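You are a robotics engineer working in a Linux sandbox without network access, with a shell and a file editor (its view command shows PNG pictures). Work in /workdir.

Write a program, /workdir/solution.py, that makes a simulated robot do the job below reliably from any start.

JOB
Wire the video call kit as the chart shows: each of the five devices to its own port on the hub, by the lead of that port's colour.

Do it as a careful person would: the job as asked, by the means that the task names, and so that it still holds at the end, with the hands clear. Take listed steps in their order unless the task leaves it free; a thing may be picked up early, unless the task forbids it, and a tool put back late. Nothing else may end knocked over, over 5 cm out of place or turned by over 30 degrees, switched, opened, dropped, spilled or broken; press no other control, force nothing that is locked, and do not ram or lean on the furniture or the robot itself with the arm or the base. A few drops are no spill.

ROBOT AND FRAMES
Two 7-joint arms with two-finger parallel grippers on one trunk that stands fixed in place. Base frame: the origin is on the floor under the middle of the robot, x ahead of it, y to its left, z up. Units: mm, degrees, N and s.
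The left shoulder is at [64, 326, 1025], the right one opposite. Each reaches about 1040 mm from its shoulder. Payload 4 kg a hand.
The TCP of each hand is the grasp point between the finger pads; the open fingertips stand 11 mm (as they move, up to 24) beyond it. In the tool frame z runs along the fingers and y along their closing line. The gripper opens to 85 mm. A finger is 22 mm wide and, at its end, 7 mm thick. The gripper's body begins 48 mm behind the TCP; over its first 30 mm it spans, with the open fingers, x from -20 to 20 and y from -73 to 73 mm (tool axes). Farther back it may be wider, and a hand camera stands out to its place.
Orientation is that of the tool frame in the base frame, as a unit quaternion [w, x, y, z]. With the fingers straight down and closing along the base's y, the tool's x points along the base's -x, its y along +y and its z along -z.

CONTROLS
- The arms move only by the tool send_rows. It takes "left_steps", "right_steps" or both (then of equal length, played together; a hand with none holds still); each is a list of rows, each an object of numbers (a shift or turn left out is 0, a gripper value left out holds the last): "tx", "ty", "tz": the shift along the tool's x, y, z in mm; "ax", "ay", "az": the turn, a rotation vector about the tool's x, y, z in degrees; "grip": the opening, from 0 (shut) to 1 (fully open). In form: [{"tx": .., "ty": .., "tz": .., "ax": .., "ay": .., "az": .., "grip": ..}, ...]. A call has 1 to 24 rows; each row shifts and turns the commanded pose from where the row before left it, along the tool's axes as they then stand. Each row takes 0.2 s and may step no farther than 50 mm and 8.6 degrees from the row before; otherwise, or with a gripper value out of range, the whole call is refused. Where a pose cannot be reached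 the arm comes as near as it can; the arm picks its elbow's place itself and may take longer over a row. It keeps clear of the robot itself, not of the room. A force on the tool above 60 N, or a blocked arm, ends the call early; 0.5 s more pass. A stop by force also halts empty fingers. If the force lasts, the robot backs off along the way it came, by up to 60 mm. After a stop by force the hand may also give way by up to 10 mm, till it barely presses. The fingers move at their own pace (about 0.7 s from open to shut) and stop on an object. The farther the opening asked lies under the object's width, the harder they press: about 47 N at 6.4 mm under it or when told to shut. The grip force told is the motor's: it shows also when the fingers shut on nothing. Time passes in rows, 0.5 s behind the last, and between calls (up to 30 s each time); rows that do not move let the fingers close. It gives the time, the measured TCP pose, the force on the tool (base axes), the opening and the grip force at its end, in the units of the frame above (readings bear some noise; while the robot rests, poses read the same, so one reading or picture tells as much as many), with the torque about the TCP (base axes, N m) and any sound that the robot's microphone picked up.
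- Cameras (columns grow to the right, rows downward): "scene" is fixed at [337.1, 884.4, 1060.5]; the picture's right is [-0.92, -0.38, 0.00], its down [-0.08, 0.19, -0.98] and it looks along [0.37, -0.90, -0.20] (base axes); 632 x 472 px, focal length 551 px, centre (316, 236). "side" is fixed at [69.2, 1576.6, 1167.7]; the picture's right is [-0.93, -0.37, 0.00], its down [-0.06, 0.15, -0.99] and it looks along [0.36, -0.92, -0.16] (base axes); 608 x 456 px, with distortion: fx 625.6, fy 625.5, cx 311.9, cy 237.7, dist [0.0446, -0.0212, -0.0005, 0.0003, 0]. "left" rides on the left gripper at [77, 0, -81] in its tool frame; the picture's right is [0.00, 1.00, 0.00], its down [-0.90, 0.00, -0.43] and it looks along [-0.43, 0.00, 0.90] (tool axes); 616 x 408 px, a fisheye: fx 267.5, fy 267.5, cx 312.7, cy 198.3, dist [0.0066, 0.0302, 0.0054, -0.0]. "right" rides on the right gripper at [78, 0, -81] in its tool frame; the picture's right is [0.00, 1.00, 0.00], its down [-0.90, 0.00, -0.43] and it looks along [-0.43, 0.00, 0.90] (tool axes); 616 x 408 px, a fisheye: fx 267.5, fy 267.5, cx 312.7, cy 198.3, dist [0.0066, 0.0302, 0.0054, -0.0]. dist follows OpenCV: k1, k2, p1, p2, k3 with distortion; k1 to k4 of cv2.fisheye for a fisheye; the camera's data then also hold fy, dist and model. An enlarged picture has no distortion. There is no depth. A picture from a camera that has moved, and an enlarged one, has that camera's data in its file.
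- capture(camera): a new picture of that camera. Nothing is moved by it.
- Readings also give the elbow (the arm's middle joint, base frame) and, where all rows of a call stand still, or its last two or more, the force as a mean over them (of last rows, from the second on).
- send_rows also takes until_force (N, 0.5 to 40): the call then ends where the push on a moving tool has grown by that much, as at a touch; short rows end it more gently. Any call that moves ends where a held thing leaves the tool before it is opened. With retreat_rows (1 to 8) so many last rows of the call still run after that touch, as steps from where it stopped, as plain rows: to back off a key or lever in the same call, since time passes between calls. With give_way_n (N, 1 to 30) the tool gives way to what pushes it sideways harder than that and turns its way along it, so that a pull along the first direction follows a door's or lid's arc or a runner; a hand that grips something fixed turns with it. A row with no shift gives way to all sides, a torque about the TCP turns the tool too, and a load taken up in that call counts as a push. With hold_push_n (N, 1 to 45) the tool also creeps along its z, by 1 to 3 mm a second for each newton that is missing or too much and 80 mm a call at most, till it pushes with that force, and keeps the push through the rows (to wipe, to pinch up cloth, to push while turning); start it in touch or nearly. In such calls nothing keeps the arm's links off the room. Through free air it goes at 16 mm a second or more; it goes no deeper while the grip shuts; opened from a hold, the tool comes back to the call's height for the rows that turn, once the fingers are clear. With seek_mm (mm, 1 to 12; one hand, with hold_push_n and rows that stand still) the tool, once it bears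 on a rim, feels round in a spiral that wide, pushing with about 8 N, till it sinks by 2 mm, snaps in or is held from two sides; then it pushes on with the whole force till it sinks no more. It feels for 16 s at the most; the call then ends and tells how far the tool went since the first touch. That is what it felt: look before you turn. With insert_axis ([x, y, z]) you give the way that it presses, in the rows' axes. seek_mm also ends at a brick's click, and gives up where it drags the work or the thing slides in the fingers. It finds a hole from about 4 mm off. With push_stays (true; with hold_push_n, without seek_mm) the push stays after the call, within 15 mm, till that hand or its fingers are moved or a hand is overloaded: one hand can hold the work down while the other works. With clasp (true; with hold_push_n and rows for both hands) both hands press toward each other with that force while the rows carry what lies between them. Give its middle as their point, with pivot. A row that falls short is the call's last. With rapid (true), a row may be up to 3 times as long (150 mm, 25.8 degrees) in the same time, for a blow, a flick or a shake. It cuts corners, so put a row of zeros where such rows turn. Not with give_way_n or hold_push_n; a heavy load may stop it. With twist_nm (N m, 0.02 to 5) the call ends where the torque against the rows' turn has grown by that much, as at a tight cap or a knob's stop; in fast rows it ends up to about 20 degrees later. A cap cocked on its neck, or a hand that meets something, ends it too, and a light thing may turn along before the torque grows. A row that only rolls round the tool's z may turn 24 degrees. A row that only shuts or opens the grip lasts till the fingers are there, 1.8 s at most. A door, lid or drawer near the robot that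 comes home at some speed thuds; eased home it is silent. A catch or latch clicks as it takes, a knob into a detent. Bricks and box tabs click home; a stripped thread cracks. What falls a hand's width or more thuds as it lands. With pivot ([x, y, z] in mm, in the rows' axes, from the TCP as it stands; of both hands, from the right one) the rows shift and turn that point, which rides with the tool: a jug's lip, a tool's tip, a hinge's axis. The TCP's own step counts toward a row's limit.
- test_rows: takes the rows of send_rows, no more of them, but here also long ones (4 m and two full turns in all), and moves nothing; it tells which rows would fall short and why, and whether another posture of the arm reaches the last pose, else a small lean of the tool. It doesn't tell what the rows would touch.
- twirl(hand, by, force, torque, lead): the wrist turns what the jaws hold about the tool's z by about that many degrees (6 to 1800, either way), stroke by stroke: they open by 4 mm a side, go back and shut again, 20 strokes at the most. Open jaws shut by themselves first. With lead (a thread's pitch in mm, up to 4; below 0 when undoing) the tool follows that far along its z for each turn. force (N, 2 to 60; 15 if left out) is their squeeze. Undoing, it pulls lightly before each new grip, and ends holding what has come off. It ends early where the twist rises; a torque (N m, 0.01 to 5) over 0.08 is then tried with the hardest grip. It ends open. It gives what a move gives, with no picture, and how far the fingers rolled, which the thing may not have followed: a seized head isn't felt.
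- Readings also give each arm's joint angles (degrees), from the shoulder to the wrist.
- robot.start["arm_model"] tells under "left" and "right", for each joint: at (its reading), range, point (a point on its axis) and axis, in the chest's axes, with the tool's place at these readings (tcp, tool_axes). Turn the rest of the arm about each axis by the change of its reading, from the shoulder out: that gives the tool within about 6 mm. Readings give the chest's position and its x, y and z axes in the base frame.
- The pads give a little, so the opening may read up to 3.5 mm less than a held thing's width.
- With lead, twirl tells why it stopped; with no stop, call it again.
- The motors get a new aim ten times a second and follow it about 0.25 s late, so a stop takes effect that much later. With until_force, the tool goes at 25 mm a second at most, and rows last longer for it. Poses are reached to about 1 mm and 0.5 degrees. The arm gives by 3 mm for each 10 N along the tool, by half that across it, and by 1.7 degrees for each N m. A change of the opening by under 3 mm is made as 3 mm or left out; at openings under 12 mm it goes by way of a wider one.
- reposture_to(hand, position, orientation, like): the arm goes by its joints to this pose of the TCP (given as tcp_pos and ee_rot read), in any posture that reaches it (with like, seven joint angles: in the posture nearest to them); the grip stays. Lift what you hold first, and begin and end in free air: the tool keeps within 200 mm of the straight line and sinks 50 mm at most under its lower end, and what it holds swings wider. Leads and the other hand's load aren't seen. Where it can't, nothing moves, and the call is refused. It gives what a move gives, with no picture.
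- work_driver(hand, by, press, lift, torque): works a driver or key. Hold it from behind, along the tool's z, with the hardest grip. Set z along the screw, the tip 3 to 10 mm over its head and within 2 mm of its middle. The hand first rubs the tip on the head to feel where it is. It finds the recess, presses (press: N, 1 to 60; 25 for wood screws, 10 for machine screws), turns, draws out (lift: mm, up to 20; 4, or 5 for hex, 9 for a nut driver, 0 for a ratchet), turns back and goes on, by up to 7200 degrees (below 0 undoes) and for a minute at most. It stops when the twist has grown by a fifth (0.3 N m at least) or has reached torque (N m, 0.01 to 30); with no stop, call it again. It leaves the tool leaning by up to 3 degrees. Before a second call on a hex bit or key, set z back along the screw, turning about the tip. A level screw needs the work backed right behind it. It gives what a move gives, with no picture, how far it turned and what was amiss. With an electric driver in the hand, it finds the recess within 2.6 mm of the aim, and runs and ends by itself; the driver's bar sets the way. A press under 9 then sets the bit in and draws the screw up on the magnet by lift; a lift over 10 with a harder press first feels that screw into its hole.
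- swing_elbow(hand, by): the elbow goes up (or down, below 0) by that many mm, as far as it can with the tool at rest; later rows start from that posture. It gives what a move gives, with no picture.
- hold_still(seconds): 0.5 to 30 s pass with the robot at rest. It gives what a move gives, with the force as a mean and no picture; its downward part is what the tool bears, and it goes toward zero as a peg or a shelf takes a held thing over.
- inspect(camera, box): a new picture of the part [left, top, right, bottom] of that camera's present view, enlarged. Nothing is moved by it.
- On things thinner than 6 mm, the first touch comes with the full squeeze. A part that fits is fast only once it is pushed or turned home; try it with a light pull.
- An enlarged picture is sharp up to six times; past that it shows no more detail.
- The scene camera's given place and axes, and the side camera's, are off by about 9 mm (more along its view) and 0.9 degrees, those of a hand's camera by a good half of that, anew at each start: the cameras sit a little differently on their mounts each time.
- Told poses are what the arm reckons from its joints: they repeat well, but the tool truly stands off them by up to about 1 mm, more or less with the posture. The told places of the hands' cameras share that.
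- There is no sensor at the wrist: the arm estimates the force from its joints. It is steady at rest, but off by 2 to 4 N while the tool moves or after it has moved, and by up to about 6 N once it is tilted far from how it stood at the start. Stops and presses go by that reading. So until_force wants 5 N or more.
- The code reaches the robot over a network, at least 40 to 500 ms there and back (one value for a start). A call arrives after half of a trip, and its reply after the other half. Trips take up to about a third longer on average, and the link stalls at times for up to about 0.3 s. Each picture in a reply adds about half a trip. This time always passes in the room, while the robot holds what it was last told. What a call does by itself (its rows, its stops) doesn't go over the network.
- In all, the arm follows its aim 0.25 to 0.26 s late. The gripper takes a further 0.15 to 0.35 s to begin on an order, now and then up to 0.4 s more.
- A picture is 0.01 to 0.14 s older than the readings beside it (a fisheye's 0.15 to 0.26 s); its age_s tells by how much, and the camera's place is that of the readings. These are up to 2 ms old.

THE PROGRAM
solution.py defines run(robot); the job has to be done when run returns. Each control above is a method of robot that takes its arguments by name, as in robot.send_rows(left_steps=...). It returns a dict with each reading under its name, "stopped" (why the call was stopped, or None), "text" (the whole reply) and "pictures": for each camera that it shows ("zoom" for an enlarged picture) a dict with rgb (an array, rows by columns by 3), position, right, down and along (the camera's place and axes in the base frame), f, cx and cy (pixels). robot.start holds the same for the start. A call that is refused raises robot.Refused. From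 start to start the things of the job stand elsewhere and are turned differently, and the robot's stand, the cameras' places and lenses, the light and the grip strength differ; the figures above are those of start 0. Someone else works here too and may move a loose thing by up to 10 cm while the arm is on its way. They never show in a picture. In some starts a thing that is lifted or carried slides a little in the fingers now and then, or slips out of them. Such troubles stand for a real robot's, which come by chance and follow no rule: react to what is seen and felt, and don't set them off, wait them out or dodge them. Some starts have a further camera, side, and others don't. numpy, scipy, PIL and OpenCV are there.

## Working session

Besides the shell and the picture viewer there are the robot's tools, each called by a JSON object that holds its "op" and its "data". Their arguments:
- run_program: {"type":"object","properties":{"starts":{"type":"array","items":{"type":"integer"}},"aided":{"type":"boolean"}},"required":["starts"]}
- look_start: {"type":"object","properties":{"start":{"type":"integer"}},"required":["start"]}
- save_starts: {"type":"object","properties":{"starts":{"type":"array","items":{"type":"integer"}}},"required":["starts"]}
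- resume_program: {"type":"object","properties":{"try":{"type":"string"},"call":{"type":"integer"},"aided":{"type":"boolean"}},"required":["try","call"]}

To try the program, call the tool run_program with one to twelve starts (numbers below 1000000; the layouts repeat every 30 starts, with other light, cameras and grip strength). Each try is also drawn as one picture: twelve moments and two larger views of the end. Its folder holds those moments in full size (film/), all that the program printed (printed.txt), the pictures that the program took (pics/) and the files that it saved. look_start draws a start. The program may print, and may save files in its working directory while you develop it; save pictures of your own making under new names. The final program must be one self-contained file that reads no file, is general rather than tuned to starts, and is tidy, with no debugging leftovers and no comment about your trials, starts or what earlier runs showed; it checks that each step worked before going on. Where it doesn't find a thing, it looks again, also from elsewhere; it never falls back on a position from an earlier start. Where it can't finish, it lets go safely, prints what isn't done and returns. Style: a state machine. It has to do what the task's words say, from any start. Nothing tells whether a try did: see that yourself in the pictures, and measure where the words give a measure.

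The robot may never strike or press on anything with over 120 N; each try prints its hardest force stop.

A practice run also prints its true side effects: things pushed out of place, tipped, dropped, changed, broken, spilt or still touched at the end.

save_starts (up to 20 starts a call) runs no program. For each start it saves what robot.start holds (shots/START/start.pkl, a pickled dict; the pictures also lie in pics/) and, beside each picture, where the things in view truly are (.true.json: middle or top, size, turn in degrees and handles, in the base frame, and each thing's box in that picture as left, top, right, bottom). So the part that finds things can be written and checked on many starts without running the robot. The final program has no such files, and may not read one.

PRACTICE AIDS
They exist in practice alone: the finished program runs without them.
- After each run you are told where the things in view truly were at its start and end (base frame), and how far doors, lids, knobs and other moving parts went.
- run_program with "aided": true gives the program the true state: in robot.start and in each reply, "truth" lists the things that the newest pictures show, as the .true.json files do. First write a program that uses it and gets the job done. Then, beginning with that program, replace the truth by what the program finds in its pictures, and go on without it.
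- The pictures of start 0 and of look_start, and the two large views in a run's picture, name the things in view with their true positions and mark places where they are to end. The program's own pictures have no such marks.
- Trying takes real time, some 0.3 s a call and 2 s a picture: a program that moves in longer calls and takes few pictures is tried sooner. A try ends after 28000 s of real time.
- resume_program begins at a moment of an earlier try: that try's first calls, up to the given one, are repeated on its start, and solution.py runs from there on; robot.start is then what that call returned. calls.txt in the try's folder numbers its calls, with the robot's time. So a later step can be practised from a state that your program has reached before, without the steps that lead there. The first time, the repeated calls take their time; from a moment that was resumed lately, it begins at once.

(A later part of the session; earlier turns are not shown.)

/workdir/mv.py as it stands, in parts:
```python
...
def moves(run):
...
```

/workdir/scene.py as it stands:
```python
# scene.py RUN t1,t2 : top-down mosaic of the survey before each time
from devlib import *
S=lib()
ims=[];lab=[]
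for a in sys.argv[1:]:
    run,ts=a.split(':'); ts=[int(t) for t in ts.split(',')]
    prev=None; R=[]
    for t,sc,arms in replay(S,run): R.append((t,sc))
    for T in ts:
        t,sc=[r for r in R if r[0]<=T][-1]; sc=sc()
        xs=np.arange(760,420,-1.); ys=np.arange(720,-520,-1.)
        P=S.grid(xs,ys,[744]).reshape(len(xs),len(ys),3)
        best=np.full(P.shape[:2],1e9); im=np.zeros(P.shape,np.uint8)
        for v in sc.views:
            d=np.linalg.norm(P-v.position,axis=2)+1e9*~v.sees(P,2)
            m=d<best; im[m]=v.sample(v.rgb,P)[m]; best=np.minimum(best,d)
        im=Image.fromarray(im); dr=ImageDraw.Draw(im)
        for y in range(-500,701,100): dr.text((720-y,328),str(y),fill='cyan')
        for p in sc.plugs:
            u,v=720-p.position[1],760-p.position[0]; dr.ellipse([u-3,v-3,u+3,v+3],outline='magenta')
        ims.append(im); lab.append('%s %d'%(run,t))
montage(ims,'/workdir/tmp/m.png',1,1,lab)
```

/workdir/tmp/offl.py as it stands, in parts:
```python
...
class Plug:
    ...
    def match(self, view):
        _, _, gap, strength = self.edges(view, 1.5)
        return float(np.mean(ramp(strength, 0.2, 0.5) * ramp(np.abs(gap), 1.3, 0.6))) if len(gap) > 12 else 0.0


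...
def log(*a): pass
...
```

View /workdir/tmp/m.png

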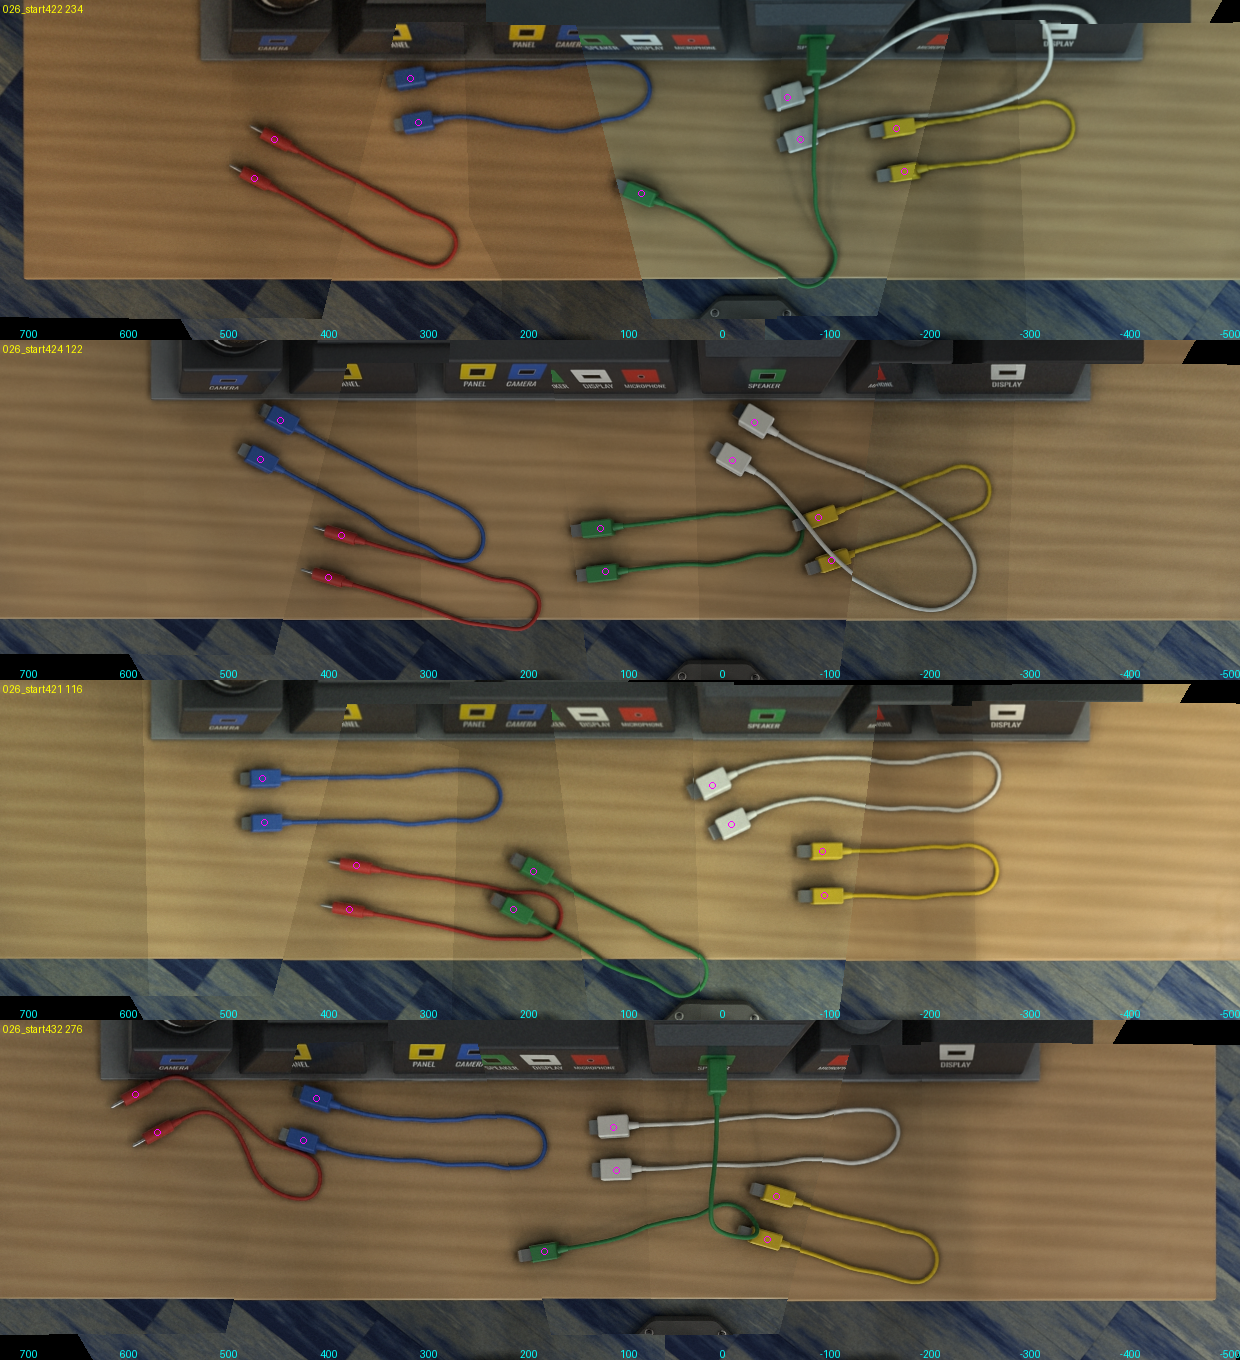

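```bash
cd /workdir && ./py st3.py 2>&1 | tail -30; ./py st1.py 2>&1 | tail -40
```

```text
016_start330 2690 white  [609. 16.] -> None [array([579., 16.]), 30, 52] grip 4.7 cost 15.9  flat
016_start340 772 yellow  [559. 330.] -> None [array([560., 230.]), -30, -52] grip 0.9 cost 2.7  side
016_start340 964 yellow  [567. 216.] -> None [array([580., 267.]), -90, 52] grip 3.6 cost 9.9  flat
016_start343 1630 green  [634. -46.] -> None [array([619., -96.]), 0, -52] grip 4.1 cost 7.7  flat
019_start380 770 yellow  [519. 132.] -> None [array([560., 107.]), -30, -52] grip 0.3 cost 4.1  flat
023_start389 269 yellow  [576. 315.] -> None [array([560., 390.]), 60, -52] grip 9.8 cost 9.1  side
023_start392 1420 white  [ 544. -295.] -> None [array([ 579., -245.]), 30, 52] grip 0.1 cost 45.0  side
023_start392 1936 white  [ 569. -142.] -> None [array([ 579., -341.]), -60, 52] grip 0.1 cost 12.2  flat
023_start394 1240 yellow  [561. 212.] -> None [array([560., 262.]), -30, -52] grip 0.1 cost 3.6  side
023_start394 1319 yellow  [565. 337.] -> None [array([560., 237.]), -90, 52] grip 13.0 cost 19.4  side
023_start394 1565 yellow  [577. 200.] -> None [array([560., 225.]), -30, -52] grip 0.1 cost 18.4  side
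023_start394 1640 yellow  [541. 247.] -> None [array([580., 197.]), -90, 52] grip 0.1 cost 22.4  flat
023_start401 290 green  [538. 60.] -> None [array([560., 135.]), 90, -52] grip 0.1 cost -2.1  side
026_start424 1332 yellow  [533. 99.] -> None [array([560., 249.]), 30, 52] grip 4.1 cost 42.9  side
move {('white', 'flat'): 5, ('yellow', 'flat'): 9, ('yellow', 'side'): 2}
move side {('green', 'flat'): 1, ('green', 'side'): 1, ('white', 'flat'): 2, ('white', 'side'): 1, ('yellow', 'flat'): 3, ('yellow', 'side'): 6}
pull {('blue', 'flat'): 1, ('blue', 'side'): 1, ('green', 'flat'): 10, ('green', 'side'): 1, ('white', 'flat'): 23, ('white', 'side'): 2, ('yellow', 'flat'): 8, ('yellow', 'side'): 3}
pull side {('blue', 'flat'): 4, ('green', 'flat'): 1, ('white', 'flat'): 3, ('white', 'side'): 6, ('yellow', 'flat'): 6, ('yellow', 'side'): 5}
replug {('blue', 'flat'): 1, ('yellow', 'side'): 1}
wire {('blue', 'flat'): 32, ('blue', 'side'): 3, ('green', 'flat'): 3, ('green', 'side'): 1, ('white', 'flat'): 33, ('white', 'none'): 1, ('white', 'side'): 1, ('yellow', 'flat'): 39, ('yellow', 'side'): 7}
018_start332 2289 red dw 0.0 held 1.0 ('15', '-0', '0.1') enters 7 seat True  [np.float64(0.5), np.float64(0.4), np.float64(1.0), np.float64(2.8), np.float64(1.7), np.float64(2.5), np.float64(2.3)]
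018_start335 157 blue dw 0.2 held 1.0 ('15', '-7', '4.1') enters 15 seat False  [None, np.float64(1.7), None, np.float64(1.3), np.float64(1.2), np.float64(1.1), None, np.float64(0.5), np.float64(0.9), None, None, None, None, None, None]
018_start335 819 green dw 0.0 held 1.0 ('15', '0', '4.1') enters 6 seat False  [np.float64(1.9), np.float64(3.0), np.float64(3.8), np.float64(1.6), np.float64(3.5), np.float64(4.0)]
018_start335 1581 yellow dw 0.0 held 0.93 ('8', '-0', '2.6') enters 0 seat False lost []
018_start335 1885 yellow dw 0.0 held 1.0 ('8', '-0', '3.0') enters 8 seat True  [np.float64(1.0), np.float64(1.9), np.float64(0.8), np.float64(1.1), np.float64(3.9), np.float64(1.9), np.float64(0.9), np.float64(4.7)]
018_start335 2451 green dw 0.8 held 0.84 ('15', '18', '0.1') enters 2 seat True  [np.float64(2.9), np.float64(2.0)]
018_start336 160 white dw -0.3 held 0.97 ('15', '-0', '1.4') enters 16 seat True  [np.float64(1.2), np.float64(1.8), np.float64(2.4), np.float64(3.3), None, None, None, None, np.float64(2.0), None, None, None, None, None, np.float64(1.2), np.float64(3.1)]
018_start336 1303 green dw 0.0 held 1.0 ('15', '0', '0.4') enters 5 seat False  [np.float64(1.6), np.float64(3.2), np.float64(8.8), np.float64(7.8), np.float64(1.4)]
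018_start336 1935 blue dw 0.6 held 1.0 ('13', '-7', '9.1') enters 12 seat False  [np.float64(1.1), np.float64(0.8), np.float64(1.6), np.float64(0.7), np.float64(2.7), np.float64(1.0), None, None, None, None, None, None]
018_start336 2411 blue dw 0.1 held 1.0 ('15', '0', '3.8') enters 6 seat True  [None, None, None, None, None, np.float64(3.0)]
018_start342 168 green dw 0.0 held 1.0 ('15', '-0', '0.1') enters 6 seat False  [np.float64(0.6), np.float64(1.0), np.float64(1.2), np.float64(1.4), np.float64(2.9), np.float64(1.6)]
018_start342 659 yellow dw 0.0 held 1.0 ('15', '-0', '0.5') enters 8 seat True  [np.float64(0.7), np.float64(0.9), np.float64(1.8), np.float64(1.3), np.float64(2.8), None, np.float64(1.1), np.float64(2.8)]
018_start342 1503 red dw -12.0 held None ('11', '-14', '9.1') enters 0 seat False  []
018_start342 1561 white dw 0.6 held 0.98 ('15', '7', '12.4') enters 11 seat True  [np.float64(3.6), None, np.float64(2.7), None, None, np.float64(3.3), np.float64(3.3), np.float64(4.2), np.float64(1.4), None, np.float64(1.8)]
018_start342 2269 red dw 0.0 held 0.97 ('11', '-14', '9.1') enters 0 seat False  []
019_start377 1282 yellow dw 0.1 held 0.91 ('25', '7', '8.1') enters 0 seat False  []
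019_start379 125 green dw 0.1 held 0.49 ('15', '-0', '0.1') enters 0 seat False  []
019_start381 317 blue dw 0.6 held 1.0 ('15', '-7', '8.9') enters 0 seat False lost []
019_start382 721 red dw -12.0 held None ('15', '14', '26.0') enters 0 seat False  []
019_start382 777 red dw -0.4 held 0.97 ('15', '7', '14.0') enters 1 seat False  [np.float64(6.0)]
019_start382 1446 white dw 0.8 held 0.42 ('31', '-6', '45.4') enters 0 seat False  []
019_start383 1587 white dw 1.0 held 0.46 ('33', '-6', '116.1') enters 0 seat False  []
019_start383 1700 white dw 1.4 held 0.82 ('25', '-13', '25.0') enters 3 seat False  [np.float64(6.3), np.float64(1.3), np.float64(3.1)]
019_start385 1043 red dw 0.0 held 0.98 ('15', '1', '0.1') enters 1 seat False  [np.float64(0.4)]
023_start386 759 white dw 0.1 held 0.91 ('15', '-0', '14.4') enters 2 seat True  [np.float64(10.5), np.float64(4.5)]
023_start387 1187 red dw -0.5 held 1.0 ('15', '-7', '4.1') enters 0 seat False  []
023_start388 414 white dw 0.1 held 1.0 ('15', '0', '3.1') enters 0 seat False  []
023_start389 1336 white dw -0.2 held 1.0 ('15', '-0', '0.1') enters 0 seat False  []
023_start394 2281 blue dw -5.8 held 0.87 ('15', '-0', '0.1') enters 0 seat False  []
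023_start397 689 red dw -0.5 held 0.94 ('15', '-1', '0.1') enters 0 seat False  []
023_start401 758 white dw -21.0 held None ('15', '0', '6.7') enters 0 seat False  []
023_start402 395 white dw 1.3 held 1.0 ('15', '-14', '19.1') enters 6 seat False  [np.float64(5.1), np.float64(2.6), np.float64(1.2), np.float64(2.7), np.float64(2.8), np.float64(1.1)]
023_start402 853 white dw 1.3 held 0.35 ('15', '0', '0.1') enters 0 seat False lost []
023_start402 1387 white dw 2.6 held None ('15', '-0', '0.1') enters 0 seat False  []
023_start402 2717 white dw 0.7 held 0.37 ('33', '6', '24.6') enters 5 seat True  [np.float64(6.2), np.float64(8.3), np.float64(2.5), np.float64(7.4), np.float64(2.4)]
260 [[0.4   1.   ]
 [0.7   2.31 ]
 [1.2   3.123]
 [1.5   4.146]
 [1.8   5.1  ]]
```

```bash
cd /workdir && ./py scene.py 026_start424:1044,1185,1435,1634
```

```text
(no output)
```

View /workdir/tmp/m.png

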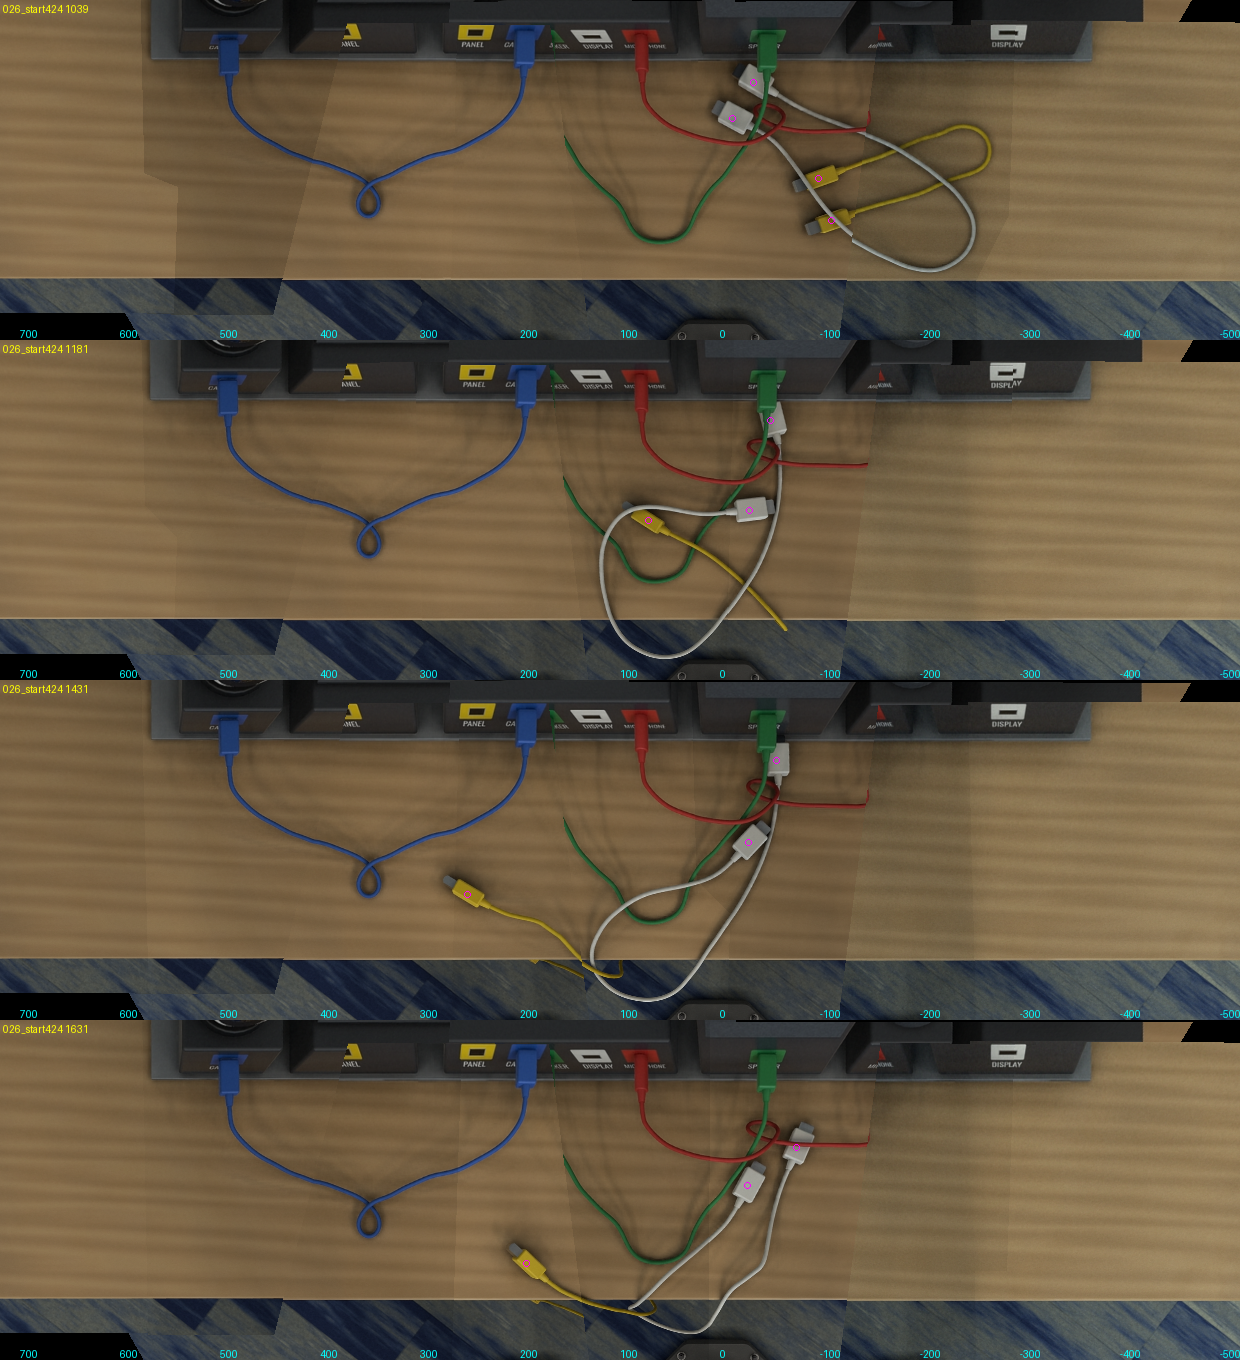

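```bash
cd /workdir && cat > st4.py <<'EOF'
import glob,re,sys,os,io,contextlib
sys.argv=['x']
from mv import moves
from collections import defaultdict
W=dict(red=12,green=16,blue=17,yellow=16,white=21)
T=defaultdict(lambda:[0,0,0])
for run in sorted(os.listdir('runs')):
    if run[:3]<'019' or not os.path.exists(f'runs/{run}/log.txt'): continue
    try: kit,out=moves(run)
    except Exception: continue
    for o in out:
        w=o[1].split()
        if w[0]!='wire': continue
        ws=[x for x in o[2:] if re.fullmatch(r'w[0-9.]+',x)]
        if not ws: continue
        dw=float(ws[0][1:])-W[w[2]]
        if abs(dw)>1.8: continue
        n=sum(bool(re.match(r'e-?\d',x)) for x in o[2:])
        k=(w[2]=='red',round(dw*10//3*0.3,1))
        T[k][0 if 'SEAT' in o and n==1 else 1 if 'SEAT' in o else 2]+=1
for k in sorted(T): print(k,T[k])
EOF
./py st4.py
```

```text
(False, -0.6) [26, 1, 1]
(False, -0.3) [62, 0, 1]
(False, 0.0) [139, 2, 4]
(False, 0.3) [21, 1, 0]
(False, 0.6) [27, 2, 3]
(False, 0.9) [5, 0, 1]
(False, 1.2) [0, 0, 3]
(True, -1.2) [0, 0, 2]
(True, -0.9) [2, 0, 0]
(True, -0.6) [18, 1, 5]
(True, -0.3) [5, 0, 0]
(True, 0.0) [45, 1, 2]
```

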